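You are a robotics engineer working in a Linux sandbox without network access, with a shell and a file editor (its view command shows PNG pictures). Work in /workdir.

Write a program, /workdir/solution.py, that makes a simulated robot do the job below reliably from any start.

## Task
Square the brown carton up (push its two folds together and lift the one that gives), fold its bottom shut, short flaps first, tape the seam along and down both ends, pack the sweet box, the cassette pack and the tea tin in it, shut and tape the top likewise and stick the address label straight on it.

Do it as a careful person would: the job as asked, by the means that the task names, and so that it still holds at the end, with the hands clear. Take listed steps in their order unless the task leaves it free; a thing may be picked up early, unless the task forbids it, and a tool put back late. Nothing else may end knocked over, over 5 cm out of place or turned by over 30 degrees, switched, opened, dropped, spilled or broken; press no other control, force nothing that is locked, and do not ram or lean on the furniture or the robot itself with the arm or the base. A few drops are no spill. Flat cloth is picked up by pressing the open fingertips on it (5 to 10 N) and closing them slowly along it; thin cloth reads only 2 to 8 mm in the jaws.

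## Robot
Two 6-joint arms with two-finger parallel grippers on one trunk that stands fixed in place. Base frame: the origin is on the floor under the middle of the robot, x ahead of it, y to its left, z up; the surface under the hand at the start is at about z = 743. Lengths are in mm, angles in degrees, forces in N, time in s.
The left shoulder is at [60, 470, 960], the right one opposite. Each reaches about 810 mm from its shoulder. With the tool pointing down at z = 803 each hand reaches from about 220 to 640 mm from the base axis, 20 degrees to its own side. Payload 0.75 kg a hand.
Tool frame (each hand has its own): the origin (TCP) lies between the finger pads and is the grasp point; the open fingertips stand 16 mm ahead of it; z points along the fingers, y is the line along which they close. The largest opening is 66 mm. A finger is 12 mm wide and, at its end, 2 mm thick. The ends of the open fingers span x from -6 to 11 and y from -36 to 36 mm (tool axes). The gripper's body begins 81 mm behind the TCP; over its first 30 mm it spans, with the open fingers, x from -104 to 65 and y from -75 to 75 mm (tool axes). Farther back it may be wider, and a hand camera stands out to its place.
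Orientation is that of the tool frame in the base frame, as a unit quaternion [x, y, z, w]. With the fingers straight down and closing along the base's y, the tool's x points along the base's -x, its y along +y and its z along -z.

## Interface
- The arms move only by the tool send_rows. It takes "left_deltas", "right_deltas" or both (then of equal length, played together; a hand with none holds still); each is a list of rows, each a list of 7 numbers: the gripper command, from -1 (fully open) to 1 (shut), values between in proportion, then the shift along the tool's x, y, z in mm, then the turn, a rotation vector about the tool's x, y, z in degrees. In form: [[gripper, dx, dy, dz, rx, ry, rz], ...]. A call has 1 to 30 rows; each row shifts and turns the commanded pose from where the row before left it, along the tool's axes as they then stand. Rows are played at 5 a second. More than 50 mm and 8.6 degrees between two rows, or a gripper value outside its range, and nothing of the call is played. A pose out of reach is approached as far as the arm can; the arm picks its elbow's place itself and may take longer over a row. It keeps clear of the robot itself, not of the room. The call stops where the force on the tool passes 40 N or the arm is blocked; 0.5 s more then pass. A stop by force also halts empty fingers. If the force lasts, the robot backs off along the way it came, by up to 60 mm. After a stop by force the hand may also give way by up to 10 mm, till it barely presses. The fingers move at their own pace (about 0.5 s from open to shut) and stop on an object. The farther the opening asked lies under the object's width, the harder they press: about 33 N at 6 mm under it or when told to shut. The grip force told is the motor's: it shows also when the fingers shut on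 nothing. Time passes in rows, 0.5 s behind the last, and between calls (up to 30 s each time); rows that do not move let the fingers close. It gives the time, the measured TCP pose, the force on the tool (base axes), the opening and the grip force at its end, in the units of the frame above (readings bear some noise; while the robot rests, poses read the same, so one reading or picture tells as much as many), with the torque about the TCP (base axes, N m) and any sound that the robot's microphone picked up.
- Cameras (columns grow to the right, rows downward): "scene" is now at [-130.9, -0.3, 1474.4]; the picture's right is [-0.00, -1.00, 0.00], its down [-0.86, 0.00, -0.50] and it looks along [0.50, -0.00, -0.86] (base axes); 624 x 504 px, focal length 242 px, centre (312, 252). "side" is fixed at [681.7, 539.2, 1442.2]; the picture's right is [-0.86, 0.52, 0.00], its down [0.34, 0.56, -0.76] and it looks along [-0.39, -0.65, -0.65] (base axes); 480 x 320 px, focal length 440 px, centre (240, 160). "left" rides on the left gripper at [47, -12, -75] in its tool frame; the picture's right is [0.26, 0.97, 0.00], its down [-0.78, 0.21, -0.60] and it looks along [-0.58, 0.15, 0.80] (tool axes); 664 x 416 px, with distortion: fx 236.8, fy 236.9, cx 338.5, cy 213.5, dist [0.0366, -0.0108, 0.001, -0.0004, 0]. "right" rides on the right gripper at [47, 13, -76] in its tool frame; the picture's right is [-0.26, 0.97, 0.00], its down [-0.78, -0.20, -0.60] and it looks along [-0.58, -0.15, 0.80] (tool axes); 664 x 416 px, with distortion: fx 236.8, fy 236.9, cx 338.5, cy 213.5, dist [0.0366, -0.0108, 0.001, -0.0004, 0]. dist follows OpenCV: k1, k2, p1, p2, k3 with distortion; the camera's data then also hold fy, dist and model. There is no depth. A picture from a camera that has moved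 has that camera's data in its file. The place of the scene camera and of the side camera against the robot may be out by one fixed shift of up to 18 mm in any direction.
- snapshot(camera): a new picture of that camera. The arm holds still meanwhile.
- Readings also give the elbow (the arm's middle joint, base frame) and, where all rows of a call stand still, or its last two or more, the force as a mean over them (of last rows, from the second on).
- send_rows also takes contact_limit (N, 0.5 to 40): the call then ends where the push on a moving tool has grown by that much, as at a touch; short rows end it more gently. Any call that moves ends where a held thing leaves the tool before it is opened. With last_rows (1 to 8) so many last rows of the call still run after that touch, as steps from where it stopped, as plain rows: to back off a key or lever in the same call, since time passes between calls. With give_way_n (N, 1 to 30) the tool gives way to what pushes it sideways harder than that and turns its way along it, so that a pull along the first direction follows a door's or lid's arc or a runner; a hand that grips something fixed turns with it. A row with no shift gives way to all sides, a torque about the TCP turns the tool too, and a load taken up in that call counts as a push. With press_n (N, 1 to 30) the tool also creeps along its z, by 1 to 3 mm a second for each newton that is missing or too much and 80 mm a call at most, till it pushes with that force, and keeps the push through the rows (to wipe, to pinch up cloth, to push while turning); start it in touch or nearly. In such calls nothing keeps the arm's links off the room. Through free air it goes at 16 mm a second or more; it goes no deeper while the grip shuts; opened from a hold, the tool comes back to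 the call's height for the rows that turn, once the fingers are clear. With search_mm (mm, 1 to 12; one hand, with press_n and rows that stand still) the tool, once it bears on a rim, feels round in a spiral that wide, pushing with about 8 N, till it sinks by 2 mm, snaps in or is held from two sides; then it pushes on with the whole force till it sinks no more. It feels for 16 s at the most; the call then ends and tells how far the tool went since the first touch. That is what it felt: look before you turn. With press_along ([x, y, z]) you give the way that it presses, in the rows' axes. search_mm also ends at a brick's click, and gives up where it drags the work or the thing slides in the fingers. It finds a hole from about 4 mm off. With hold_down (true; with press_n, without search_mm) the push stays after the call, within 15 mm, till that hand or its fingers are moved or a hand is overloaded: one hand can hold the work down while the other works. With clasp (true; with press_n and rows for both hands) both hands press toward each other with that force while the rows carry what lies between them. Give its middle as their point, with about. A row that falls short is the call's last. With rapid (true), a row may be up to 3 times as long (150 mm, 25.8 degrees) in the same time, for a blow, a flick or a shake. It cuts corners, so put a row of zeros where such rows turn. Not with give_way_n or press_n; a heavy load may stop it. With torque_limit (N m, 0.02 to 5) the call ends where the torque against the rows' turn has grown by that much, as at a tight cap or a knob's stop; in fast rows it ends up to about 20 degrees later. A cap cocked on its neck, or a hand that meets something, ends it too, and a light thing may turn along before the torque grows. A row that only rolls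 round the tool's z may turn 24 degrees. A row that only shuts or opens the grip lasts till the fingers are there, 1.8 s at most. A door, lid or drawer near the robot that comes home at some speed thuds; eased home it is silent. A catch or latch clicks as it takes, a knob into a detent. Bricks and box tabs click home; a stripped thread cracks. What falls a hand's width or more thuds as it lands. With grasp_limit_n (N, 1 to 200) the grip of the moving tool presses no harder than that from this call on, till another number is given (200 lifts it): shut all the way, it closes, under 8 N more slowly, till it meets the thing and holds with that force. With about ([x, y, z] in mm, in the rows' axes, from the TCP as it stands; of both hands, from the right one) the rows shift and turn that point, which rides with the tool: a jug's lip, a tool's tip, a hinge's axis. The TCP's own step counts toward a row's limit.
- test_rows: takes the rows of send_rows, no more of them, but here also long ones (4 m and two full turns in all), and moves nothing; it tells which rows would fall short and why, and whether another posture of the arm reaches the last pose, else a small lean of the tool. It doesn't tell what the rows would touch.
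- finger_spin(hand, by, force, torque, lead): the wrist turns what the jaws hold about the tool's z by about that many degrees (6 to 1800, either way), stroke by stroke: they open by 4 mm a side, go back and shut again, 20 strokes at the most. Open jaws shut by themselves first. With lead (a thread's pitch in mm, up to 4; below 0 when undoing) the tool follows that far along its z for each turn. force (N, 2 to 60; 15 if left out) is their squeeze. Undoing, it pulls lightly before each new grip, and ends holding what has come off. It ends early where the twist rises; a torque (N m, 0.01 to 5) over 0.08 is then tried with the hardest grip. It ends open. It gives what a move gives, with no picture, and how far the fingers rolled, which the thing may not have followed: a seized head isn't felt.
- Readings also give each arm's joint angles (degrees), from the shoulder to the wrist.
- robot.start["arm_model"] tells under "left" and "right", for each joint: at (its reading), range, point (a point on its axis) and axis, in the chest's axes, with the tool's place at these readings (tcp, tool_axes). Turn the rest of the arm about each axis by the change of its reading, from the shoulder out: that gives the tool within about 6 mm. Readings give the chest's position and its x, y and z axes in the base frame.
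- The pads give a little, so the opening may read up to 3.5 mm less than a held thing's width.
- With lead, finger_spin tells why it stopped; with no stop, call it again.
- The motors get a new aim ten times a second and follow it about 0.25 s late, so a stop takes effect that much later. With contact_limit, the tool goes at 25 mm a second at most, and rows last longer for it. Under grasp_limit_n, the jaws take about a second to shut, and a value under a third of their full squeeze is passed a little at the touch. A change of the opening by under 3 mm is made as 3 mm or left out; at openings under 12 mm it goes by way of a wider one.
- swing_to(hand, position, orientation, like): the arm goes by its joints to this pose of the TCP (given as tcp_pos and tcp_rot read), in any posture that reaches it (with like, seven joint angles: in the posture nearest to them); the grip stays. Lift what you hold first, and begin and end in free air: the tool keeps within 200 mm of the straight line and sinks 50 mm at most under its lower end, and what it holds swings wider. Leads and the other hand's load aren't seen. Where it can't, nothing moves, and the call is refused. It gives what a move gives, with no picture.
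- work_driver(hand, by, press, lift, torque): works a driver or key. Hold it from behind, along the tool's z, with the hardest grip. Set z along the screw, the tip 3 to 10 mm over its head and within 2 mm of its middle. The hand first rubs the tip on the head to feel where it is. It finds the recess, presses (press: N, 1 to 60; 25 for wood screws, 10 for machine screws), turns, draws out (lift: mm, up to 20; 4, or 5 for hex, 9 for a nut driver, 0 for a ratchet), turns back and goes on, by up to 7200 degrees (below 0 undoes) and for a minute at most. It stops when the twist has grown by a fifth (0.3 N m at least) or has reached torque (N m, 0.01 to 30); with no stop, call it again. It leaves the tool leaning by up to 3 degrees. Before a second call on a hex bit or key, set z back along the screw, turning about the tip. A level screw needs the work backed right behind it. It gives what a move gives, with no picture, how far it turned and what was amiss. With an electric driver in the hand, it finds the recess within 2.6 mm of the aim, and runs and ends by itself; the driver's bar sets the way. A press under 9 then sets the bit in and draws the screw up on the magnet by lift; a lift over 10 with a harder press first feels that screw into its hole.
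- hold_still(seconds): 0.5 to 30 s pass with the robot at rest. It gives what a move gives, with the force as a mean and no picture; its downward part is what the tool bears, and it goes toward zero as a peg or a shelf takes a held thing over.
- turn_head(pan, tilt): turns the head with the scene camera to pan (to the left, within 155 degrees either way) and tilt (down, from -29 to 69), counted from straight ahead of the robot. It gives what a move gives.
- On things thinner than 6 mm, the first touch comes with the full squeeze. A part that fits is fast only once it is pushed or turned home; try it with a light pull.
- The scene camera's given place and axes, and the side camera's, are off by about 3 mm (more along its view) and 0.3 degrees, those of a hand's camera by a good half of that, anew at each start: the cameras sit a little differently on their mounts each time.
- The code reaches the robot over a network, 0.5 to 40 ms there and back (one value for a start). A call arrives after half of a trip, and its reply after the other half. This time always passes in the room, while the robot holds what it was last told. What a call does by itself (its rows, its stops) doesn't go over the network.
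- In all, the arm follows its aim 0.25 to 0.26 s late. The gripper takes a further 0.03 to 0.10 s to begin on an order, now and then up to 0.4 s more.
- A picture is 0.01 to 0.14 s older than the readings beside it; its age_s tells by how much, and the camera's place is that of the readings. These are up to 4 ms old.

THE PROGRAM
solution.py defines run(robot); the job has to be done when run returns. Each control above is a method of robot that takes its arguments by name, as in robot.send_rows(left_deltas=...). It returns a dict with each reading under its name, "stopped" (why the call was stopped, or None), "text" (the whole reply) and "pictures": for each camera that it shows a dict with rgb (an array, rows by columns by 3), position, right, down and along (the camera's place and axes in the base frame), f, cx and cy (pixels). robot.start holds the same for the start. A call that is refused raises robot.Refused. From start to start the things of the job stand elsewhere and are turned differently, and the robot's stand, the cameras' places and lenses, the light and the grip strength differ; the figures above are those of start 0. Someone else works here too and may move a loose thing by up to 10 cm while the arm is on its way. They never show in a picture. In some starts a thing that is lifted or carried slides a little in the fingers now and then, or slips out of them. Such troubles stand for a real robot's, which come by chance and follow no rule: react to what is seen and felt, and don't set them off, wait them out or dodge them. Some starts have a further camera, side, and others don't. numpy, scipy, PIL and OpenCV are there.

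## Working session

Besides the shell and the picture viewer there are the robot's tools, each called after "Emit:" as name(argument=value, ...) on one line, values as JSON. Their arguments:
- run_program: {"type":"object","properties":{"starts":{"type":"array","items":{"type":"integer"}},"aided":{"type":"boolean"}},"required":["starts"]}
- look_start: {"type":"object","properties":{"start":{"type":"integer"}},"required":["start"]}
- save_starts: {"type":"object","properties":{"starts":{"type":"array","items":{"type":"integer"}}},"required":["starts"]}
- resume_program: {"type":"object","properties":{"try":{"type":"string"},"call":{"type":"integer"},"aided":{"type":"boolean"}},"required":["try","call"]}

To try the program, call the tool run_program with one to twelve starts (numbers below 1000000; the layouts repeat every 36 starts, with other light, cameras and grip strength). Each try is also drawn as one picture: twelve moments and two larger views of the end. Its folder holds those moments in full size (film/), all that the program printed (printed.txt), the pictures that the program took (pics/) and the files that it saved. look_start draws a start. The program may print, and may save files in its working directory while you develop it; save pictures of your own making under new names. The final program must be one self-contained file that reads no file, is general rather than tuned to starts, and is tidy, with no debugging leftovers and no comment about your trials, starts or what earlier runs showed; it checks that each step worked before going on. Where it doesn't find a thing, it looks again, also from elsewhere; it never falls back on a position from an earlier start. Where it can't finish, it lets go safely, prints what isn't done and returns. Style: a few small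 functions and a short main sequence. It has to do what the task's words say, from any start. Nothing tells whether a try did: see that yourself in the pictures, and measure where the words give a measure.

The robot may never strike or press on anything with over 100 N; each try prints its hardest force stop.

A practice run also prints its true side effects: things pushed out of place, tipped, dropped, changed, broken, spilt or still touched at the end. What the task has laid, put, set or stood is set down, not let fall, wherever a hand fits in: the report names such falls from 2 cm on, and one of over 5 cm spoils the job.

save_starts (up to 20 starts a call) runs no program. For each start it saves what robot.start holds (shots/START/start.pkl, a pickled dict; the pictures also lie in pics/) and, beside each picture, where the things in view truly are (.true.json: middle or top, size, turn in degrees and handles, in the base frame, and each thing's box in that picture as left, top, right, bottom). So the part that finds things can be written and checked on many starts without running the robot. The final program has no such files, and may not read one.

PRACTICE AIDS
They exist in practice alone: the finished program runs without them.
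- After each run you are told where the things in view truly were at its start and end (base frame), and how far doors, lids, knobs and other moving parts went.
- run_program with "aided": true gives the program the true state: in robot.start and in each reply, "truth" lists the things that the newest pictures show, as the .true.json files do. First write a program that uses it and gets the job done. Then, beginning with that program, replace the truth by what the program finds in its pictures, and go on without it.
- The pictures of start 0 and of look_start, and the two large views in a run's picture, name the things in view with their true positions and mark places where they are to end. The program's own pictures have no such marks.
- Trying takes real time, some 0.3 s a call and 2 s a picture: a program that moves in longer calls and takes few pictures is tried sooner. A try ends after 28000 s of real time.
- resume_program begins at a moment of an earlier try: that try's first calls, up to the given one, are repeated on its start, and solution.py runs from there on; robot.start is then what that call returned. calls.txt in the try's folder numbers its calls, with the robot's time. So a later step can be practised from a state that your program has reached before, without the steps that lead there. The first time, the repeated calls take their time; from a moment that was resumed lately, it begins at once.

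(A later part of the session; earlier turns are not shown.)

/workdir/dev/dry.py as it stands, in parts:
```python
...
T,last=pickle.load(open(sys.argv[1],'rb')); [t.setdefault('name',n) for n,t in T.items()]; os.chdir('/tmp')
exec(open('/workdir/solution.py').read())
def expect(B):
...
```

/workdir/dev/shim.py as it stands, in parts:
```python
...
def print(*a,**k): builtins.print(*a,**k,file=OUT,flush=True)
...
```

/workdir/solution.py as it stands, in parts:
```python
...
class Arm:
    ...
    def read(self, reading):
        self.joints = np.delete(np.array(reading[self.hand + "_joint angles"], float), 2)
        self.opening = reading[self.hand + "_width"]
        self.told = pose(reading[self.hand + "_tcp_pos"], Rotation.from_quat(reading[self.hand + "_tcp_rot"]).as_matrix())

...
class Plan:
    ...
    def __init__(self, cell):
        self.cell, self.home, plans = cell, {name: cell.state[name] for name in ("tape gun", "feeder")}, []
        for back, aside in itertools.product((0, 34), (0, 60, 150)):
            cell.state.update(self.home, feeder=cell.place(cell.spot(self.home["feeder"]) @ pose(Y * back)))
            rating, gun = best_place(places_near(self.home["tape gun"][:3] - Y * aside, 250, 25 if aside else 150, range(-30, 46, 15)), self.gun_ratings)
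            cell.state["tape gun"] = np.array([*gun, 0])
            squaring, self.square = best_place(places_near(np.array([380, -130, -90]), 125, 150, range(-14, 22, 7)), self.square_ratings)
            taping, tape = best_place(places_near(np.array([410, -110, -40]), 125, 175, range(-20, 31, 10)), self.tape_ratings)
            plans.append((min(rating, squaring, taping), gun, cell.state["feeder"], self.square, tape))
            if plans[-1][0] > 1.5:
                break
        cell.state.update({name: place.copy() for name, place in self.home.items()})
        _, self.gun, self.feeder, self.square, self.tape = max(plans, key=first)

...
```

```bash
cd /workdir && cat src/p7_plan.py src/p9_main.py
```

```text
# ---------------------------------------------------------------- where to work


def lattice(low, high):
    return np.array(list(itertools.product(*(np.linspace(a, b, int((b - a) / 45) + 2) for a, b in zip(low, high)))))


# The room that the carton takes up when flat, while it is squared and rolled, when it stands, and with its flaps spread.
FLAT_ROOM = lattice((-112, -129, 0), (262, 129, 8))
SQUARING_ROOM = np.vstack([lattice((-112, -129, 0), (200, 129, 160)), lattice((200, -129, 0), (255, 129, 50)),
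                           apply(pose(X * -112, rot(Y * -45)), lattice((0, -129, 0), (0, 129, 155))), lattice((-END, -151, 120), (END, 151, 260))])
STANDING_ROOM = lattice((-END, -FLANK, 0), (END, FLANK, 260))
SPREAD_ROOM = lattice((-END, -155, 98), (END, 155, 150))
SHELF = np.array([(55, -85), (55, 80), (-50, 0)])      # the goods wait on the robot's plate, where both arms reach
SHELVED = block(pose(UP * PLATE_TOP), (-125, -105, 0), (110, 100, 70))
LIFTING_REACH = 690                                    # farther from its shoulder, an arm is too weak for the tape gun
ASIDE = ("table", "carton", *GOODS)


def places_near(place, x, y, turns):
    """Places round the given one, the nearest first."""
    shifts = [shift + UP * turned for shift in grid(x, y, 25) for turned in turns]
    return [place[:3] + shift for shift in sorted(shifts, key=lambda shift: norm(shift * (1, 1, 4)))]


def best_place(places, ratings):
    """The place whose worst rating is best, and that rating. Early places need not be as good as late ones."""
    best = -20, places[0]
    for i, place in enumerate(places):
        needed, worst = best[0] + 0.5, 99
        for rating in ratings(place):
            worst = min(worst, rating)
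            if worst < needed:
                break
        else:
            best = worst, place
        if best[0] > (3 if i == 0 else 6 - i / 80):
            break
    return best


class Plan:
    """Where the tape gun and the label's feeder are to be, where the carton is squared and rolled, and where it is packed and taped."""

    def __init__(self, cell):
        self.cell, self.home, plans = cell, {name: cell.state[name] for name in ("tape gun", "feeder")}, []
        for back, aside in itertools.product((0, 34), (0, 60, 150)):
            cell.state.update(self.home, feeder=cell.place(cell.spot(self.home["feeder"]) @ pose(Y * back)))
            rating, gun = best_place(places_near(self.home["tape gun"][:3] - Y * aside, 250, 25 if aside else 150, range(-30, 46, 15)), self.gun_ratings)
            cell.state["tape gun"] = np.array([*gun, 0])
            squaring, self.square = best_place(places_near(np.array([380, -130, -90]), 125, 150, range(-14, 22, 7)), self.square_ratings)
            taping, tape = best_place(places_near(np.array([410, -110, -40]), 125, 175, range(-20, 31, 10)), self.tape_ratings)
            plans.append((min(rating, squaring, taping), gun, cell.state["feeder"], self.square, tape))
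            if plans[-1][0] > 1.5:
                break
        cell.state.update({name: place.copy() for name, place in self.home.items()})
        self.rating, self.gun, self.feeder, self.square, self.tape = max(plans, key=first)

    def rate(self, hand, paths, but=ASIDE, load=NO_LOAD, shelved=True):
        return self.cell.arms.choose(hand, paths, [SHELVED] * shelved + self.cell.obstacles(*but), load)[0]

    def clearance(self, room, poses, overhang, but=ASIDE):
        """Rates how freely something gets through these poses on the table."""
        points = apply(dense(poses, 40, 10), room)
        parts = [part for part in self.cell.obstacles(*but) if part is not PLATE or room is not FLAT_ROOM]
        parts.append(block(self.cell.frame("feeder") @ OFFERED, (-30, -45, -45), (30, 45, 0)))
        beyond = distance(points[:, room[:, 2] == 0] - UP * 12, self.cell.parts("table")).max(1)
        gaps = np.minimum(distance(points, parts).min(1) - 8, overhang - beyond) / 2
        return gaps[-1] if gaps.min() > gaps[0] - 1 else gaps.min()

    def gun_ratings(self, place):
        home, G, but = self.cell.frame("tape gun"), self.cell.spot(place), ("table", "tape gun", *GOODS)
        yield (LIFTING_REACH - norm(place[:2] - SHOULDER["right"][:2])) / 4
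        yield self.rate("right", [{"at": [Aim(G @ GUN_GRIP, width=56)]}], but)
        if steps(home, G, 1, 1) > 1:
            yield self.clearance(np.vstack([lattice((-153, -28, 0), (-20, -7, 43)), lattice((-20, -55, 0), (153, 55, 55))]), [home, G], 20, but)
            yield self.rate("right", shove_paths(home, G), but)

    def square_ratings(self, place):
        start, F = self.cell.spot(self.cell.state["carton"]), self.cell.spot(place)
        legs = drag_legs(start, F)
        yield min(self.clearance(SQUARING_ROOM, [F], 90), self.clearance(STANDING_ROOM, [F], 25))
        yield self.clearance(FLAT_ROOM, [start, *[end for *_, end in legs]], 85) + 4
        for hand in SIDE:
            yield self.rate(hand, tuck_paths(raised(F, STAND), hand, 0))
            yield self.rate(hand, roll_paths(raised(F, STAND), F, True, hand))
            yield self.rate(hand, roll_paths(F @ pose((20, 0, FLANK), rot(X * 90)), F, False, hand))
            yield self.rate(hand, square_paths(F, hand))
        yield min(self.rate(hand, drag_paths(*ends, hand, len(hands) == 1)) for hands, *ends in legs for hand in hands)

    def tape_ratings(self, place):
        start, F = self.cell.spot(self.square), self.cell.spot(place)
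        B, low = raised(F, STAND), raised(F, LID)
        yield self.clearance(STANDING_ROOM, [start, F], 25)
        yield self.clearance(np.vstack([STANDING_ROOM, SPREAD_ROOM]), [F], 25)
        for T, turned in itertools.product((B, low), (-4, 4)):
            yield self.rate("right", [tape_path(T @ turn(UP * turned), GUN_HELD)], (*ASIDE, "tape gun"), load_of("tape gun", GUN_HELD), T is B)
        for hand in SIDE:
            yield min(self.rate(hand, fold_paths(B, hand, np.zeros(4))), self.rate(hand, fold_paths(low, hand, np.array([-60, 90, 40, 90]))))
            yield min(self.rate(hand, shut_paths(low, hand, [-60] * 4)), self.rate(hand, flare_paths(low, hand, 0)))
            yield self.rate(hand, slide_paths([raised(start, LID), low], hand))
        yield min(self.rate("left", [hold_path(T)]) for T in (B, low))
        for name in GOODS:
            yield self.rate("right", (pack_path(low, name, grip) for grip in packing_grips(name)))

    def labelling(self, B):
        """The best way to label the carton at B: its rating, the grip, the hands that lay and press, and the label's pose on it."""
        arms, parts = self.cell.arms, self.cell.obstacles("table", "carton")
        box, low_box = (block(B, (-END, -FLANK, -LID), (END, FLANK, top)) for top in (LID, LID - 16))
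        places = [pose((0, 36 * side, LID), rot(UP * turned)) for side in (-1, 1) for turned in (-90, 90)]

        def rated(R, hands):
            peeling = arms.rate(hands[0], peel_path(self.cell.frame("feeder"), R), [box, *self.cell.obstacles(*ASIDE, "feeder")])[0]
            laying, L = max(((arms.rate(hands[0], lay_path(B @ L, R), [low_box, *parts])[0], L) for L in places), key=first)
            pressing = arms.choose(hands[1], smooth_paths(B @ L), parts)[0] if min(peeling, laying) > -6 else -6
            return min(peeling, laying, pressing), R, hands, L

        return best_of(itertools.starmap(rated, itertools.product(label_grips(), itertools.permutations(SIDE))), 4)

    def label_ratings(self, place):
        start, F = self.cell.spot(self.cell.state["carton"]), self.cell.spot(place)
        if steps(start, F, 1, 1) > 1:
            yield self.clearance(STANDING_ROOM, [start, F], 10)
            yield min(self.rate(hand, slide_paths([raised(start, LID), raised(F, LID)], hand)) for hand in SIDE)
        yield 3 * self.labelling(raised(F, LID))[0]

    def label_place(self):
        return best_place(places_near(self.cell.state["carton"], 50, 225, [0])[::2], self.label_ratings)[1]
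# ---------------------------------------------------------------- the job


def sequence(job):
    """The steps in their order: what each is for, and how it is done."""
    yield "finding the things", job.cell.survey
    plan = Plan(job.cell)
    for _ in range(len(GOODS) + 1):
        yield "making room", job.shelve
    yield "making room", job.shove_gun, plan.gun
    yield "making room", job.nudge_feeder, plan.feeder
    yield "making room", job.drag, plan.square
    yield "squaring the carton", job.square
    yield "standing it up", job.roll, plan.square, False
    yield "shutting its bottom", job.tuck, plan.square
    yield "taping its bottom", job.tape, plan.tape, plan.gun
    yield "turning it over", job.slide, plan.square
    yield "turning it over", job.roll, plan.square, True
    yield "spreading its flaps", job.bend, plan.tape, flare_paths, LONG, -60
    for name in GOODS:
        yield f"packing the {name}", job.pack, plan.tape, name
    yield "shutting its top", job.bend, plan.tape, shut_paths, [*SHORT, FAR], (88, 88, 40)
    yield "taping its top", job.tape, plan.tape, plan.gun
    yield "putting the tape gun back", job.shove_gun, plan.home["tape gun"]
    yield "labelling it", job.slide, plan.label_place()
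    yield "labelling it", job.label, plan
    yield "labelling it", job.check_label
    yield "taking the hands away", job.park, *SIDE


def run(robot):
    job = Job(robot)
    for purpose, *step in sequence(job):
        try:
            job.attempt(SIDE, *step)
        except Flawed as flaw:
            print(f"Not done well: {purpose} ({flaw}).")
        except Failed as failure:
            print(f"Not done: {purpose}, and all that follows it ({failure}).")
            return
```

```bash
cd /workdir && cat src/p8_steps.py
```

```text
# ---------------------------------------------------------------- the steps of the job


def moved(path, shift):
    return {leg: [aim._replace(T=shift @ aim.T) for aim in aims] for leg, aims in path.items()}


def both(paths, hands=SIDE):
    """The same kind of path for either hand."""
    return {hand: lambda T, hand=hand: paths(T, hand) for hand in hands}


class Job:
    def __init__(self, robot):
        self.cell = Cell(robot)
        self.arms, self.state = self.cell.arms, self.cell.state

    def reach(self, hand, paths, but, above=0, alone=False):
        """Choose a path and take the hand to its start, or so high above it. If it works alone, the other one makes way."""
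        rating, postures, path = self.arms.choose(hand, paths, self.cell.obstacles("table", *but), self.arms[hand].load)
        if rating < -6:
            raise Failed(f"the {hand} hand does not get at the {but[0]}")
        if alone and self.arms.room(hand, postures, [])[0].min() < MARGIN:
            self.park(OTHER[hand])
        self.arms.travel(hand, shifted(hand, postures[0], UP * above), next(iter(path.values()))[0].width)
        return path

    def approach(self, name, above=0, **ways):
        """Take the hands to a thing and look at it from there. Each way gives a hand's paths for a pose of the thing."""
        for _ in range(3):
            before, paths = self.cell.frame(name), {}
            for hand, way in ways.items():
                paths[hand] = self.reach(hand, way(before), [name], above, not (paths or self.arms[OTHER[hand]].force.any()))
            self.cell.locate(name, *ways)
            if steps(before, self.cell.frame(name), 12, 5) == 1:
                return {hand: moved(path, self.cell.frame(name) @ inv(before)) for hand, path in paths.items()}
        raise Failed(f"the {name} is not where it was seen")

    def ground(self, paths):
        """Feel for what lies under the fingertips. Gives the paths shifted to the height at which each hand meets it."""
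        self.arms.follow(paths, near=10, feel=5)
        return {hand: moved(path, pose(UP * self.arms[hand].excess)) for hand, path in paths.items()}

    def expect(self, name, place, length=15, angle=6):
        """Check that a thing has come to lie where it was taken."""
        self.state[name] = np.array((*place, 0)[:4], float)
        self.cell.locate(name, *SIDE)
        return steps(self.cell.spot(place), self.cell.spot(self.state[name]), length, angle) == 1

    def rise(self, hand, shift=UP * 80, step=20):
        self.arms.swing(hand, [shifted(hand, self.arms[hand].q, shift * share) for share in (0.4, 1)], step)

    def sink(self, hand, T, way=UP):
        posture = self.arms[hand].posture(T)
        self.arms.swing(hand, [shifted(hand, posture, way * height) for height in (60, 30, 0)], 12)

    def park(self, *hands):
        for hand in hands:
            self.arms.travel(hand, PARK)

    def feel(self, hand):
        """Look how a hand holds its load."""
        self.cell.locate_held(hand)
        return self.arms[hand].load.grip

    def pick(self, hand, name, grip):
        """Lift a thing. The tape gun is held loosely at first, so that its handle comes to lean on the gripper."""
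        top, *_, bottom = self.approach(name, 15 if name in GOODS else 70, **{hand: lambda T: pick_paths(name, T, grip)})[hand]["at"]
        way = (top.T - bottom.T)[:3, 3] / (top.T - bottom.T)[2, 3]
        self.sink(hand, bottom.T, way)
        self.arms.grip(hand, GOODS[name][1] - 15 if name in GOODS else 0, 12)
        self.arms[hand].load = load_of(name, grip if name in GOODS else GUN_HELD)
        self.rise(hand, way * 100, 15)
        if name not in GOODS:
            self.arms.grip(hand, 0)

    def put(self, hand, place):
        """Set down what a hand holds."""
        arm = self.arms[hand]
        name, grip = arm.load[:2]

        def resting(grip):
            return self.cell.spot(place) @ (pose(grip[:3, 3], GUN_GRIP[:3, :3]) if name == "tape gun" else grip)

        self.reach(hand, [{"at": [Aim(resting(grip))]}], [name], 65)
        self.sink(hand, raised(resting(self.feel(hand)), -1))
        arm.load, self.state[name], self.cell.toppled[name] = NO_LOAD, np.array((*place, 0)[:4], float), None
        self.arms.grip(hand, jaws_for(name))
        self.rise(hand)
        self.cell.locate(name, hand)

    def shelving(self, name, spot):
        """The best way to take one of the goods to a spot on the plate: its rating, the hand, the grip and the place."""
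        cell, arms = self.cell, self.arms

        def rated(hold, hand, azimuth):
            grip, parts = goods_grip(name, azimuth, *hold), cell.obstacles("table", name)
            places = [(*spot, turned, PLATE_TOP - self.state["table"][3]) for turned in (0, 180, 30, -30, 150, 210)]
            aims = [Aim(raised(cell.spot(place), 12) @ grip, width=66) for place in places]
            putting, place = best_of((arms.rate(hand, {"at": [aim]}, parts, load_of(name, grip))[0], place) for aim, place in zip(aims, places))
            return min(putting, arms.choose(hand, pick_paths(name, cell.frame(name), grip), parts)[0]), name, hand, grip, place

        holds = [[55], [62]] if cell.toppled.get(name) else [[0], [20], [-20], [35], [-35], [38, 0.2], [-30, -0.2]]
        return best_of(itertools.starmap(rated, itertools.product(holds, SIDE, (0, 180))), 6)

    def shelve(self):
        """Move one of the goods to a free spot on the plate: of those that are not there yet, the one that is easiest to get at."""
        places = {name: self.state[name][:2] for name in GOODS if name in self.state}
        waiting = [name for name, place in places.items() if norm(SHELF - place).min() > 30 or self.cell.toppled.get(name)]

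        def free_spot(name):
            return max(SHELF, key=lambda spot: min([70, *[norm(places[other] - spot) for other in places if other != name]]))

        if waiting:
            _, name, hand, grip, place = max((self.shelving(name, free_spot(name)) for name in waiting), key=first)
            self.park(OTHER[hand])
            self.pick(hand, name, grip)
            self.put(hand, place)

    def handle_gun(self, ways, force=200):
        paths = self.approach("tape gun", right=ways)
        self.arms.follow(paths, touch=10)
        self.arms.grip("right", 0, force)
        self.arms.follow(paths, carry=12)
        self.arms.grip("right", 56)
        self.arms.follow(paths, leave=15)

    def shove_gun(self, place):
        """Get the tape gun to lie flat at a place, unless it does."""
        cell = self.cell
        if cell.toppled.get("tape gun"):
            self.handle_gun(lambda G: righting_paths(G, *cell.toppled["tape gun"]), 20)
            self.rise("right")
            self.recover("tape gun", ["right"])
        if cell.toppled.get("tape gun"):
            raise Failed("the tape gun does not lie flat")
        if steps(cell.frame("tape gun"), cell.spot(place), 18, 9) > 1:
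            self.handle_gun(lambda G: shove_paths(G, cell.spot(place)))
            if not self.expect("tape gun", place, 18, 9):
                raise Failed("the tape gun is not in place")

    def nudge_feeder(self, place):
        def ways(F):
            return nudge_paths(F, min((inv(F) @ self.cell.spot(place))[1, 3], 35))

        if norm(place - self.state["feeder"]) > 15:
            hand = max(SIDE, key=lambda hand: self.arms.choose(hand, ways(self.cell.frame("feeder")), TRUNK)[0])
            self.arms.follow(self.approach("feeder", **{hand: ways}), touch=12, carry=5, leave=15)
            self.expect("feeder", place)

    def drag(self, place):
        """Draw the flat carton to where it can be squared, and turn it there."""
        goal = self.cell.spot(place)
        for _ in range(4):
            if steps(self.floor(), goal, 14, 5) == 1:
                return
            hands, _, end = drag_legs(self.floor(), goal)[0]
            beyond = end @ turn(UP * 3 * np.sign(round(rotvec(inv(self.floor()) @ end)[2])))
            paths = self.approach("carton", **both(lambda _, hand: drag_paths(self.floor(), beyond, hand, len(hands) == 1), hands))
            self.arms.follow(self.ground(paths), carry=8, leave=15)
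            self.expect("carton", (*end[:2, 3], heading(end[:3, 0])))
        if steps(self.floor(), goal, 25, 8) > 1:
            raise Failed("the carton does not follow the fingers")

    def floor(self):
        return self.cell.spot(self.state["carton"])

    def square(self):
        arms, state = self.arms, self.state

        def span():
            return norm(np.subtract(*[apply(arms[hand].tool, paths[hand]["pop"][0].point) for hand in SIDE]))

        for grasp in ((14, 13), (14, 15), (17, 11), (17, 14)):
            paths = self.ground(self.approach("carton", **both(lambda _, hand: square_paths(self.floor(), hand, *grasp, state["square"][0]))))
            arms.follow(paths, touch=6)
            flat = span()
            arms.follow(paths, pop=8, start=10)
            if span() < flat - 9 or state["square"][0] > 15:
                break
            arms.move(10, **{hand: (path["near"] + path["touch"] + path["start"])[::-1] for hand, path in paths.items()})
        else:
            raise Failed("neither fold gives")
        state["square"][0] = 89
        arms.follow(paths, lift=12, press=4, leave=20, over=10)
        arms.wait(8)
        arms.follow(paths, back=10)
        self.cell.locate("carton", *SIDE)
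        if abs(state["square"][0] - 90) > 12:
            raise Failed("the carton does not stay square")

    def roll(self, place, flipped):
        """Stand the carton up, with its bottom up or flipped. Also after a stop, the pictures tell how far it has come."""
        stances = STANCES[STANCES.index((self.cell.lying, self.cell.flipped)):STANCES.index((False, flipped)) + 1]
        paths = self.approach("carton", **both(lambda B, hand: roll_paths(B, self.cell.spot(place), flipped, hand)))
        try:
            self.arms.follow(paths, touch=12, carry=22, leave=12)
        except Failed:
            self.let_go(SIDE)
        self.state.update(carton=np.array([*place, 0.0]), flaps=np.zeros(4))
        if not self.cell.rolled(stances):
            raise Failed("the carton does not turn with the hands")

    def slide(self, place):
        """Take the standing carton to a place, unless it is there."""
        goal = self.cell.spot(place)
        for _ in range(3):
            if steps(self.floor(), goal, 17, 6) > 1:
                paths = self.approach("carton", **both(lambda B, hand: slide_paths([B, goal @ inv(self.floor()) @ B], hand)))
                self.arms.follow(paths, touch=12, carry=20, leave=12)
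                self.expect("carton", place)
        if steps(self.floor(), goal, 35, 12) > 1:
            raise Failed("the carton does not follow the hands")

    def check_flaps(self, flaps, angles, share):
        before = self.state["flaps"].copy()
        self.state["flaps"][flaps] = angles
        self.cell.locate("carton", *SIDE)
        self.cell.track_flaps(self.cell.views, before)
        if (self.state["flaps"][flaps] / angles).min() < share:
            raise Failed("the flaps do not stay folded")

    def fold(self, ways):
        """Both hands fold some flaps and hold them for the card to set."""
        paths = self.approach("carton", **both(lambda B, hand: ways(B, hand, self.state["flaps"])))
        self.arms.follow(paths, fold=10)
        self.arms.wait(3)
        return paths

    def tuck(self, place):
        """Fold the short flaps so far in that they stay level. Otherwise the long ones jam on them."""
        self.slide(place)
        self.arms.follow(self.fold(tuck_paths), leave=15)
        self.state["flaps"][SHORT] = 90
        self.cell.locate("carton", *SIDE)
        self.state["flaps"][SHORT] = angles = [self.cell.tucked_angle(flap) for flap in SHORT]
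        if min(angles) < 80:
            raise Flawed("the short flaps are not level") if min(angles) > 70 else Failed("the short flaps do not stay folded")

    def bend(self, place, ways, flaps, angles):
        """Fold some flaps so that they come to rest at about these angles."""
        self.slide(place)
        self.arms.follow(self.fold(ways), leave=15)
        self.check_flaps(flaps, angles, 0.6)

    def shut(self):
        """Fold the long flaps. The left hand takes both of them over and stays on the seam."""
        if not self.cell.taped:
            self.arms.move(15, left=self.fold(fold_paths)["left"]["leave"])
            self.check_flaps(LONG, (88, 45), 0.5)
        self.arms.follow(self.approach("carton", left=lambda B: [hold_path(B)]), hold=10)
        self.rise("right")
        self.check_flaps(LONG, 88, 0.85)

    def bring(self, name, grip, path):
        """The right hand fetches a thing to the start of its path on the carton. Gives that path for the thing as it is held."""
        self.pick("right", name, grip)
        self.approach("carton", right=lambda B: [path(B, self.arms["right"].load.grip)])
        return path(self.cell.frame("carton"), self.feel("right"))

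    def tape(self, place, rest):
        """Shut the long flaps, run the gun up one end, along the seam and down the other end, and lay it down."""
        cell, self.state["flaps"][LONG] = self.cell, np.minimum(self.state["flaps"][LONG], 48)
        self.slide(place)
        self.shut()
        paths = {"right": self.attempt(["right"], self.fetch_gun, rest), "left": hold_path(cell.frame("carton"))}
        self.arms.follow(paths, press=10, near=10, up=5, aside=12, along=7)
        self.arms.follow({"right": moved(paths["right"], pose(UP * -max(self.arms["right"].excess, 0)))}, down=4, cut=8)
        self.attempt(["right"], self.return_gun, rest)
        self.rise("left")
        cell.taped, self.state["square"][0] = True, 90
        self.approach("carton", **both(look_paths))
        gaps = cell.tape_gaps()
        cell.taped = (gaps < END).sum() < 85
        if len(gaps):
            raise Flawed("the tape has gaps") if cell.taped else Failed("the tape does not stick")

    def fetch_gun(self, rest):
        self.shove_gun(rest)
        return self.bring("tape gun", GUN_GRIP, tape_path)

    def return_gun(self, rest):
        if self.arms["right"].load.name:
            self.put("right", rest)
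        self.shove_gun(rest)

    def pack(self, place, name):
        arms, cell = self.arms, self.cell
        if not self.packed(name):
            self.shelve()
            self.slide(place)
            self.park("left")
            B, parts = cell.frame("carton"), cell.obstacles("table", "carton")
            _, grip = best_of((arms.rate("right", pack_path(B, name, grip), parts)[0], grip) for grip in packing_grips(name))
            paths = {"right": self.bring(name, grip, lambda B, grip: pack_path(B, name, grip))}
            arms.follow(paths, lower=12)
            T, arms["right"].load = cell.frame(name), NO_LOAD
            self.state[name] = np.array([*T[:2, 3], heading(T[:3, 0]), 8])
            arms.grip("right", GOODS[name][1] + 8)
            arms.follow(paths, leave=20)
            cell.locate(name, "right")
        if not self.packed(name):
            raise Lost(name)
        del self.state[name]

    def packed(self, name):
        return (np.abs(apply(inv(self.cell.frame("carton")), self.cell.frame(name)[:3, 3]))[:2] < HINGE).all()

    def label(self, plan):
        """One hand peels the label and lays it on a long flap; the other one presses it on."""
        arms, cell = self.arms, self.cell
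        _, R, (hand, other), L = plan.labelling(cell.frame("carton"))
        paths = self.approach("feeder", **{hand: lambda F: [peel_path(F, R)]})
        arms.follow(paths, near=6, touch=6)
        arms.grip(hand, 0)
        arms.follow(paths, lift=6)
        paths = self.approach("carton", **{hand: lambda B: [lay_path(B @ L, R)]})
        self.state["label"] = cell.place(cell.frame("feeder") @ OFFERED)
        if cell.score(cell.views, "label")[0] > 0.4:
            raise Failed("the label stays on its feeder")
        self.state["label"] = cell.place(cell.frame("carton") @ L)
        arms.follow(paths, lay=7)
        paths[other] = self.reach(other, smooth_paths(cell.frame("label")), ["carton"])
        arms.follow(paths, press=8, leave=6, dab=8)

    def check_label(self):
        self.approach("carton", **both(look_paths))
        found = self.cell.track(self.cell.views, "label") > 0.25
        if not (found and self.packed("label") and abs(wrap(self.state["label"][2] - self.state["carton"][2], 90)) < 6):
            raise Failed("the label is not straight on the carton")

    def recover(self, name, hands):
        """Look all over for a lost thing, from more and more sides, and closely where it seems to be."""
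        cell, hands = self.cell, [hand for hand in hands if not self.arms[hand].load.name]
        expected = self.state[name], cell.toppled.get(name)
        for posture, scout in zip([PARK, *SURVEY[[0, 3, 3, 5]]], itertools.cycle(hands[::-1])):
            with contextlib.suppress(Failed):
                self.arms.travel(scout, posture, 66)
            views = [cell.snap(camera) for camera in ("scene", *hands)]
            if cell.seek(views, name) < 0.25:
                continue
            place = cell.frame(name)[:3, 3]
            hand = min(hands, key=lambda hand: norm(place - SHOULDER[hand]))
            for azimuth in heading(place - SHOULDER[hand]) + np.array([-50, 50]):
                with contextlib.suppress(Failed):
                    self.reach(hand, glance_paths(place, azimuth), ["table"])
                    views.append(cell.snap(hand))
            if cell.seek(views, name) > 0.5:
                return
        self.state[name], cell.toppled[name] = expected
        raise Failed(f"the {name} is not to be found")

    def let_go(self, hands):
        """Get the hands clear and put back what they hold, as far as that goes."""
        def put_back(hand):
            if self.arms[hand].load.name:
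                self.put(hand, self.state[self.arms[hand].load.name])

        for action, hand in itertools.product((self.arms.ease, self.rise, put_back, self.park), hands):
            with contextlib.suppress(Failed):
                action(hand)

    def attempt(self, hands, step, *arguments):
        """Try a step a few times. After a failure these hands get clear, and what is lost is looked for."""
        for tries_left in (3, 2, 1, 0):
            try:
                return step(*arguments)
            except Failed as failure:
                self.let_go(hands)
                if not tries_left:
                    raise
                if isinstance(failure, Lost):
                    self.recover(failure.name, hands)
```

```bash
cd /workdir && grep -n "self.rating" src/*.py && cat > mkfinal <<'EOF'
#!/usr/bin/env python3
import glob
src='\n\n\n'.join(open(f).read().strip('\n') for f in sorted(glob.glob('/workdir/src/p*.py')))+'\n'
src=src.replace('self.rating, self.gun','_, self.gun')
compile(src,'s','exec'); open('/workdir/solution.py','w').write(src); print(len(src.splitlines()),'lines')
EOF
./mkfinal && cp -r src bak/src131 && python3 -m pyflakes solution.py; grep -n "rating" solution.py | head -40; cat o2; ls runs | tail -5; df -h /workdir | tail -1
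```

```text
src/p7_plan.py:57:        self.rating, self.gun, self.feeder, self.square, self.tape = max(plans, key=first)
1947 lines
44:    """The entry with the best rating. The longer the search lasts, the lower a rating is enough to end it."""
719:        ratings, poses = [], dense([aim.T for aim in aims], 40, 15)
722:            rating = min(leeway(postures), 12)
723:            if rating > -6:
727:                rating = min(rating, (distance(middles, parts) - radii - 5).min() / 2, height, (90 - swing) / 5, np.abs(postures[:, 4]).min() - 5)
728:            ratings.append((rating - np.abs(postures[:, 3]).max() / 100, postures))
729:        return max(ratings, key=first)
732:        """The best of some paths, earlier ones being liked better: its rating, the postures on it and the path."""
1428:def best_place(places, ratings):
1429:    """The place whose worst rating is best, and that rating. Early places need not be as good as late ones."""
1433:        for rating in ratings(place):
1434:            worst = min(worst, rating)
1451:            rating, gun = best_place(places_near(self.home["tape gun"][:3] - Y * aside, 250, 25 if aside else 150, range(-30, 46, 15)), self.gun_ratings)
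1453:            squaring, self.square = best_place(places_near(np.array([380, -130, -90]), 125, 150, range(-14, 22, 7)), self.square_ratings)
1454:            taping, tape = best_place(places_near(np.array([410, -110, -40]), 125, 175, range(-20, 31, 10)), self.tape_ratings)
1455:            plans.append((min(rating, squaring, taping), gun, cell.state["feeder"], self.square, tape))
1473:    def gun_ratings(self, place):
1481:    def square_ratings(self, place):
1493:    def tape_ratings(self, place):
1509:        """The best way to label the carton at B: its rating, the grip, the hands that lay and press, and the label's pose on it."""
1522:    def label_ratings(self, place):
1530:        return best_place(places_near(self.cell.state["carton"], 50, 225, [0])[::2], self.label_ratings)[1]
1552:        rating, postures, path = self.arms.choose(hand, paths, self.cell.obstacles("table", *but), self.arms[hand].load)
1553:        if rating < -6:
1625:        """The best way to take one of the goods to a spot on the plate: its rating, the hand, the grip and the place."""
#!/bin/bash
# compact logs
cd /workdir; N=${1:-$(ls -dt runs/* | head -1 | xargs basename | cut -c1-3)}
for d in $(ls -dv runs/${N}_start${2:-*}); do echo "== $(basename $d)"; python3 - $d/out.txt <<'P'
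import re,sys
s=open(sys.argv[1]).read().replace('\n',' ')
s=re.sub(r'\[\d+ (rip|snap|, )+\]','',s); s=re.sub(r'( plan \S+)( \(.*?\)){3}',r'\1',s); s=re.sub(r' dz \S+','',s); s=re.sub(r' +',' ',s)
s=re.sub(r'(\d+:\w+@\d+ )+(\d+:\w+@\d+)',r'\2',s); s=re.sub(r'stopped in row|the force on the tool passed its limit|it found no way there; nothing moved','',s)
s=re.sub(r'g\([-\d ]*\) ','',s); s=re.sub(r'(\d+:\w+@\d+ )+(\d+:\w+@\d+)',r'\2',s)
print(s[:int(__import__('os').environ.get('W',900))])
P
done; date
130_start378
130_start381
130_start382
130_start383
130_start385
/dev/vda        252G   16G   66G  20% /
python3.13: No module named pyflakes
```

Emit:
run_program(starts=[400,401,402,403,404,405,406,407,408,409,410,411])

```text
start 400: the program ran to its end; ended at 1057 s after 506 calls; force stops 0; side effects: none; picture: runs/131_start400/film.png
truly, at the start (base frame, mm): brown carton middle [428.0, -281.0, 750.0], turned -89.0 degrees; sweet box middle [436.0, -117.0, 767.0], turned -12.0 degrees; brown carton inside top [381.0, -281.0, 827.0], turned -89.0 degrees; cassette pack middle [489.0, 169.0, 784.0], turned 93.0 degrees; tea tin middle [345.0, 106.0, 784.0], turned -19.0 degrees; address label middle [548.0, -34.0, 824.0], turned -89.0 degrees; brown carton left wall middle [428.0, -246.0, 757.0], turned to 2.0 degrees (shut 90.0, open 0.0); brown carton left top flap middle [515.0, -244.0, 757.0], turned to 0.0 degrees (shut 90.0, open 0.0); brown carton front top flap middle [520.0, -279.0, 750.0], turned to 0.0 degrees (shut 90.0, open 0.0); brown carton left bottom flap middle [340.0, -247.0, 757.0], turned to 0.0 degrees (shut 90.0, open 0.0); brown carton front bottom flap middle [337.0, -282.0, 750.0], turned to 0.0 degrees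 (shut 90.0, open 0.0); brown carton back wall middle [430.0, -431.0, 760.0], turned to 178.0 degrees (shut 90.0, open 0.0); brown carton back top flap middle [522.0, -429.0, 760.0], turned to 0.0 degrees (shut 90.0, open 0.0); brown carton back bottom flap middle [339.0, -432.0, 760.0], turned to 0.0 degrees (shut 90.0, open 0.0); label feeder middle [586.0, -33.0, 786.0], turned -89.0 degrees; brown carton leaflet middle [768.0, -371.0, 881.0], turned -89.0 degrees
truly, at the end (base frame, mm): brown carton middle [455.0, -100.0, 804.0], turned -39.0 degrees; sweet box middle [395.0, -123.0, 774.0], turned 151.0 degrees; brown carton inside top [407.0, -160.0, 756.0], turned -39.0 degrees; cassette pack middle [363.0, -161.0, 791.0], turned -35.0 degrees; tea tin middle [451.0, -211.0, 791.0], turned -56.0 degrees; address label middle [427.0, -132.0, 859.0], turned -130.0 degrees; red tape gun middle [453.0, -676.0, 778.0], turned 10.0 degrees; brown carton back top flap middle [381.0, -189.0, 857.0], turned to 90.2 degrees (shut 90.0, open 0.0); brown carton back wall middle [357.0, -219.0, 804.0], turned to 89.3 degrees (shut 90.0, open 0.0); brown carton right top flap middle [464.0, -205.0, 853.0], turned to 89.9 degrees (shut 90.0, open 0.0); brown carton right wall middle [493.0, -229.0, 804.0], turned to 90.7 degrees (shut 90.0, open 0.0)
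truly, parts that move: brown carton left wall turns from 90 (shut) to 0 (open) degrees: 2 at the start, 2 to 135 on the way, 90.7 at the end; brown carton left top flap turns from 90 (shut) to 0 (open) degrees: 0 at the start, 0 to 90 on the way, 89.9 at the end; brown carton front top flap turns from 90 (shut) to 0 (open) degrees: 0 at the start, -94.1 to 90.3 on the way, 90.3 at the end; brown carton left bottom flap turns from 90 (shut) to 0 (open) degrees: 0 at the start, 0 to 163.4 on the way, 89.7 at the end; brown carton front bottom flap turns from 90 (shut) to 0 (open) degrees: 0 at the start, 0 to 90.6 on the way, 90 at the end; brown carton back wall turns from 90 (shut) to 0 (open) degrees: 178 at the start, 45 to 178 on the way, 89.3 at the end; brown carton back top flap turns from 90 (shut) to 0 (open) degrees: 0 at the start, -101.9 to 90.3 on the way, 90.2 at the end; brown carton back bottom flap turns from 90 (shut) to 0 (open) degrees: 0 at the start, 0 to 90.6 on the way, 90 at the end

start 401: the program ran to its end; ended at 1047 s after 519 calls; force stops 0; side effects: none; picture: runs/131_start401/film.png
truly, at the start (base frame, mm): brown carton middle [451.0, -71.0, 738.0], turned -57.0 degrees; sweet box middle [362.0, 150.0, 755.0], turned -19.0 degrees; brown carton inside top [411.0, -97.0, 815.0], turned -57.0 degrees; cassette pack middle [386.0, 256.0, 772.0], turned -171.0 degrees; tea tin middle [499.0, 345.0, 772.0], turned 88.0 degrees; address label middle [578.0, 166.0, 812.0], turned -72.0 degrees; brown carton left bottom flap middle [358.0, -89.0, 745.0], turned to 0.0 degrees (shut 90.0, open 0.0); brown carton left wall middle [432.0, -41.0, 745.0], turned to 2.0 degrees (shut 90.0, open 0.0); brown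 carton front bottom flap middle [374.0, -121.0, 738.0], turned to 0.0 degrees (shut 90.0, open 0.0); brown carton left top flap middle [505.0, 6.0, 745.0], turned to 0.0 degrees (shut 90.0, open 0.0); brown carton front top flap middle [527.0, -21.0, 738.0], turned to 0.0 degrees (shut 90.0, open 0.0); brown carton back bottom flap middle [456.0, -246.0, 748.0], turned to 0.0 degrees (shut 90.0, open 0.0); brown carton back wall middle [533.0, -196.0, 748.0], turned to 178.0 degrees (shut 90.0, open 0.0); label feeder middle [614.0, 178.0, 774.0], turned -72.0 degrees; brown carton back top flap middle [609.0, -146.0, 748.0], turned to 0.0 degrees (shut 90.0, open 0.0)
truly, at the end (base frame, mm): brown carton middle [458.0, -51.0, 792.0], turned -40.0 degrees; sweet box middle [403.0, -74.0, 762.0], turned 147.0 degrees; brown carton inside top [409.0, -110.0, 744.0], turned -40.0 degrees; cassette pack middle [367.0, -110.0, 778.0], turned 146.0 degrees; tea tin middle [449.0, -165.0, 779.0], turned 47.0 degrees; address label middle [432.0, -83.0, 847.0], turned -130.0 degrees; red tape gun middle [503.0, -465.0, 766.0], turned 34.0 degrees; brown carton back top flap middle [383.0, -138.0, 845.0], turned to 90.2 degrees (shut 90.0, open 0.0); brown carton back wall middle [359.0, -168.0, 792.0], turned to 89.2 degrees (shut 90.0, open 0.0); brown carton right top flap middle [466.0, -156.0, 841.0], turned to 90.0 degrees (shut 90.0, open 0.0)
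truly, parts that move: brown carton left bottom flap turns from 90 (shut) to 0 (open) degrees: 0 at the start, 0 to 161.3 on the way, 89.7 at the end; brown carton left wall turns from 90 (shut) to 0 (open) degrees: 2 at the start, 2 to 135 on the way, 90.8 at the end; brown carton front bottom flap turns from 90 (shut) to 0 (open) degrees: 0 at the start, 0 to 90.9 on the way, 90 at the end; brown carton left top flap turns from 90 (shut) to 0 (open) degrees: 0 at the start, 0 to 91.7 on the way, 90 at the end; brown carton front top flap turns from 90 (shut) to 0 (open) degrees: 0 at the start, -90.6 to 90.3 on the way, 90.3 at the end; brown carton back bottom flap turns from 90 (shut) to 0 (open) degrees: 0 at the start, 0 to 90.9 on the way, 90 at the end; brown carton back wall turns from 90 (shut) to 0 (open) degrees: 178 at the start, 45 to 178 on the way, 89.2 at the end; brown carton back top flap turns from 90 (shut) to 0 (open) degrees: 0 at the start, -104.1 to 90.3 on the way, 90.2 at the end

start 402: the program ran to its end; ended at 1107 s after 543 calls; force stops 0; side effects: none; picture: runs/131_start402/film.png
truly, at the start (base frame, mm): brown carton middle [472.0, -102.0, 733.0], turned -114.0 degrees; sweet box middle [343.0, 151.0, 749.0], turned 77.0 degrees; brown carton inside top [429.0, -83.0, 810.0], turned -114.0 degrees; cassette pack middle [528.0, 166.0, 766.0], turned 12.0 degrees; tea tin middle [500.0, 90.0, 766.0], turned -102.0 degrees; address label middle [621.0, 80.0, 806.0], turned -94.0 degrees; brown carton back bottom flap middle [328.0, -203.0, 742.0], turned to 0.0 degrees (shut 90.0, open 0.0); brown carton back wall middle [411.0, -240.0, 742.0], turned to 178.0 degrees (shut 90.0, open 0.0); brown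 carton front bottom flap middle [389.0, -65.0, 733.0], turned to 0.0 degrees (shut 90.0, open 0.0); brown carton back top flap middle [495.0, -276.0, 742.0], turned to 0.0 degrees (shut 90.0, open 0.0); brown carton left bottom flap middle [406.0, -35.0, 740.0], turned to 0.0 degrees (shut 90.0, open 0.0); brown carton left wall middle [486.0, -70.0, 740.0], turned to 2.0 degrees (shut 90.0, open 0.0); brown carton front top flap middle [556.0, -139.0, 733.0], turned to 0.0 degrees (shut 90.0, open 0.0); brown carton left top flap middle [566.0, -106.0, 740.0], turned to 0.0 degrees (shut 90.0, open 0.0); label feeder middle [659.0, 77.0, 769.0], turned -94.0 degrees
truly, at the end (base frame, mm): brown carton middle [460.0, -50.0, 786.0], turned -40.0 degrees; sweet box middle [401.0, -75.0, 757.0], turned -33.0 degrees; brown carton inside top [411.0, -109.0, 739.0], turned -40.0 degrees; cassette pack middle [370.0, -112.0, 773.0], turned 147.0 degrees; tea tin middle [454.0, -168.0, 774.0], turned 94.0 degrees; address label middle [433.0, -83.0, 841.0], turned -130.0 degrees; red tape gun middle [513.0, -560.0, 760.0], turned -9.0 degrees; brown carton back top flap middle [384.0, -137.0, 839.0], turned to 90.2 degrees (shut 90.0, open 0.0); brown carton back wall middle [360.0, -166.0, 786.0], turned to 89.2 degrees (shut 90.0, open 0.0); brown carton right top flap middle [467.0, -155.0, 836.0], turned to 89.9 degrees (shut 90.0, open 0.0)
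truly, parts that move: brown carton back bottom flap turns from 90 (shut) to 0 (open) degrees: 0 at the start, -1.4 to 90.9 on the way, 90 at the end; brown carton back wall turns from 90 (shut) to 0 (open) degrees: 178 at the start, 45 to 178 on the way, 89.2 at the end; brown carton front bottom flap turns from 90 (shut) to 0 (open) degrees: 0 at the start, -1.1 to 90.9 on the way, 90 at the end; brown carton back top flap turns from 90 (shut) to 0 (open) degrees: 0 at the start, -101 to 90.3 on the way, 90.2 at the end; brown carton left bottom flap turns from 90 (shut) to 0 (open) degrees: 0 at the start, 0 to 161.3 on the way, 89.7 at the end; brown carton left wall turns from 90 (shut) to 0 (open) degrees: 2 at the start, 2 to 135 on the way, 90.8 at the end; brown carton front top flap turns from 90 (shut) to 0 (open) degrees: 0 at the start, -91.5 to 90.3 on the way, 90.2 at the end; brown carton left top flap turns from 90 (shut) to 0 (open) degrees: 0 at the start, 0 to 93.2 on the way, 89.9 at the end

start 403: the program ran to its end; ended at 1095 s after 537 calls; force stops 0; side effects: none; picture: runs/131_start403/film.png
truly, at the start (base frame, mm): brown carton middle [487.0, -89.0, 740.0], turned -90.0 degrees; sweet box middle [449.0, 106.0, 756.0], turned -6.0 degrees; brown carton inside top [440.0, -89.0, 817.0], turned -90.0 degrees; cassette pack middle [425.0, 245.0, 773.0], turned 27.0 degrees; tea tin middle [538.0, 209.0, 773.0], turned 133.0 degrees; address label middle [652.0, 129.0, 813.0], turned -65.0 degrees; brown carton left bottom flap middle [400.0, -54.0, 746.0], turned to 0.0 degrees (shut 90.0, open 0.0); brown carton front bottom flap middle [396.0, -89.0, 740.0], turned to 0.0 degrees (shut 90.0, open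 0.0); brown carton back bottom flap middle [395.0, -239.0, 749.0], turned to 0.0 degrees (shut 90.0, open 0.0); brown carton left wall middle [487.0, -54.0, 746.0], turned to 2.0 degrees (shut 90.0, open 0.0); brown carton back wall middle [486.0, -239.0, 749.0], turned to 178.0 degrees (shut 90.0, open 0.0)
truly, at the end (base frame, mm): brown carton middle [458.0, -51.0, 793.0], turned -40.0 degrees; sweet box middle [403.0, -73.0, 763.0], turned -33.0 degrees; brown carton inside top [409.0, -109.0, 746.0], turned -40.0 degrees; cassette pack middle [367.0, -111.0, 780.0], turned -33.0 degrees; tea tin middle [452.0, -167.0, 780.0], turned 95.0 degrees; address label middle [432.0, -85.0, 848.0], turned -131.0 degrees; red tape gun middle [468.0, -441.0, 767.0], turned 4.0 degrees; brown carton back top flap middle [383.0, -138.0, 846.0], turned to 90.2 degrees (shut 90.0, open 0.0); brown carton back wall middle [358.0, -167.0, 793.0], turned to 89.5 degrees (shut 90.0, open 0.0); brown carton right top flap middle [465.0, -156.0, 842.0], turned to 89.9 degrees (shut 90.0, open 0.0)
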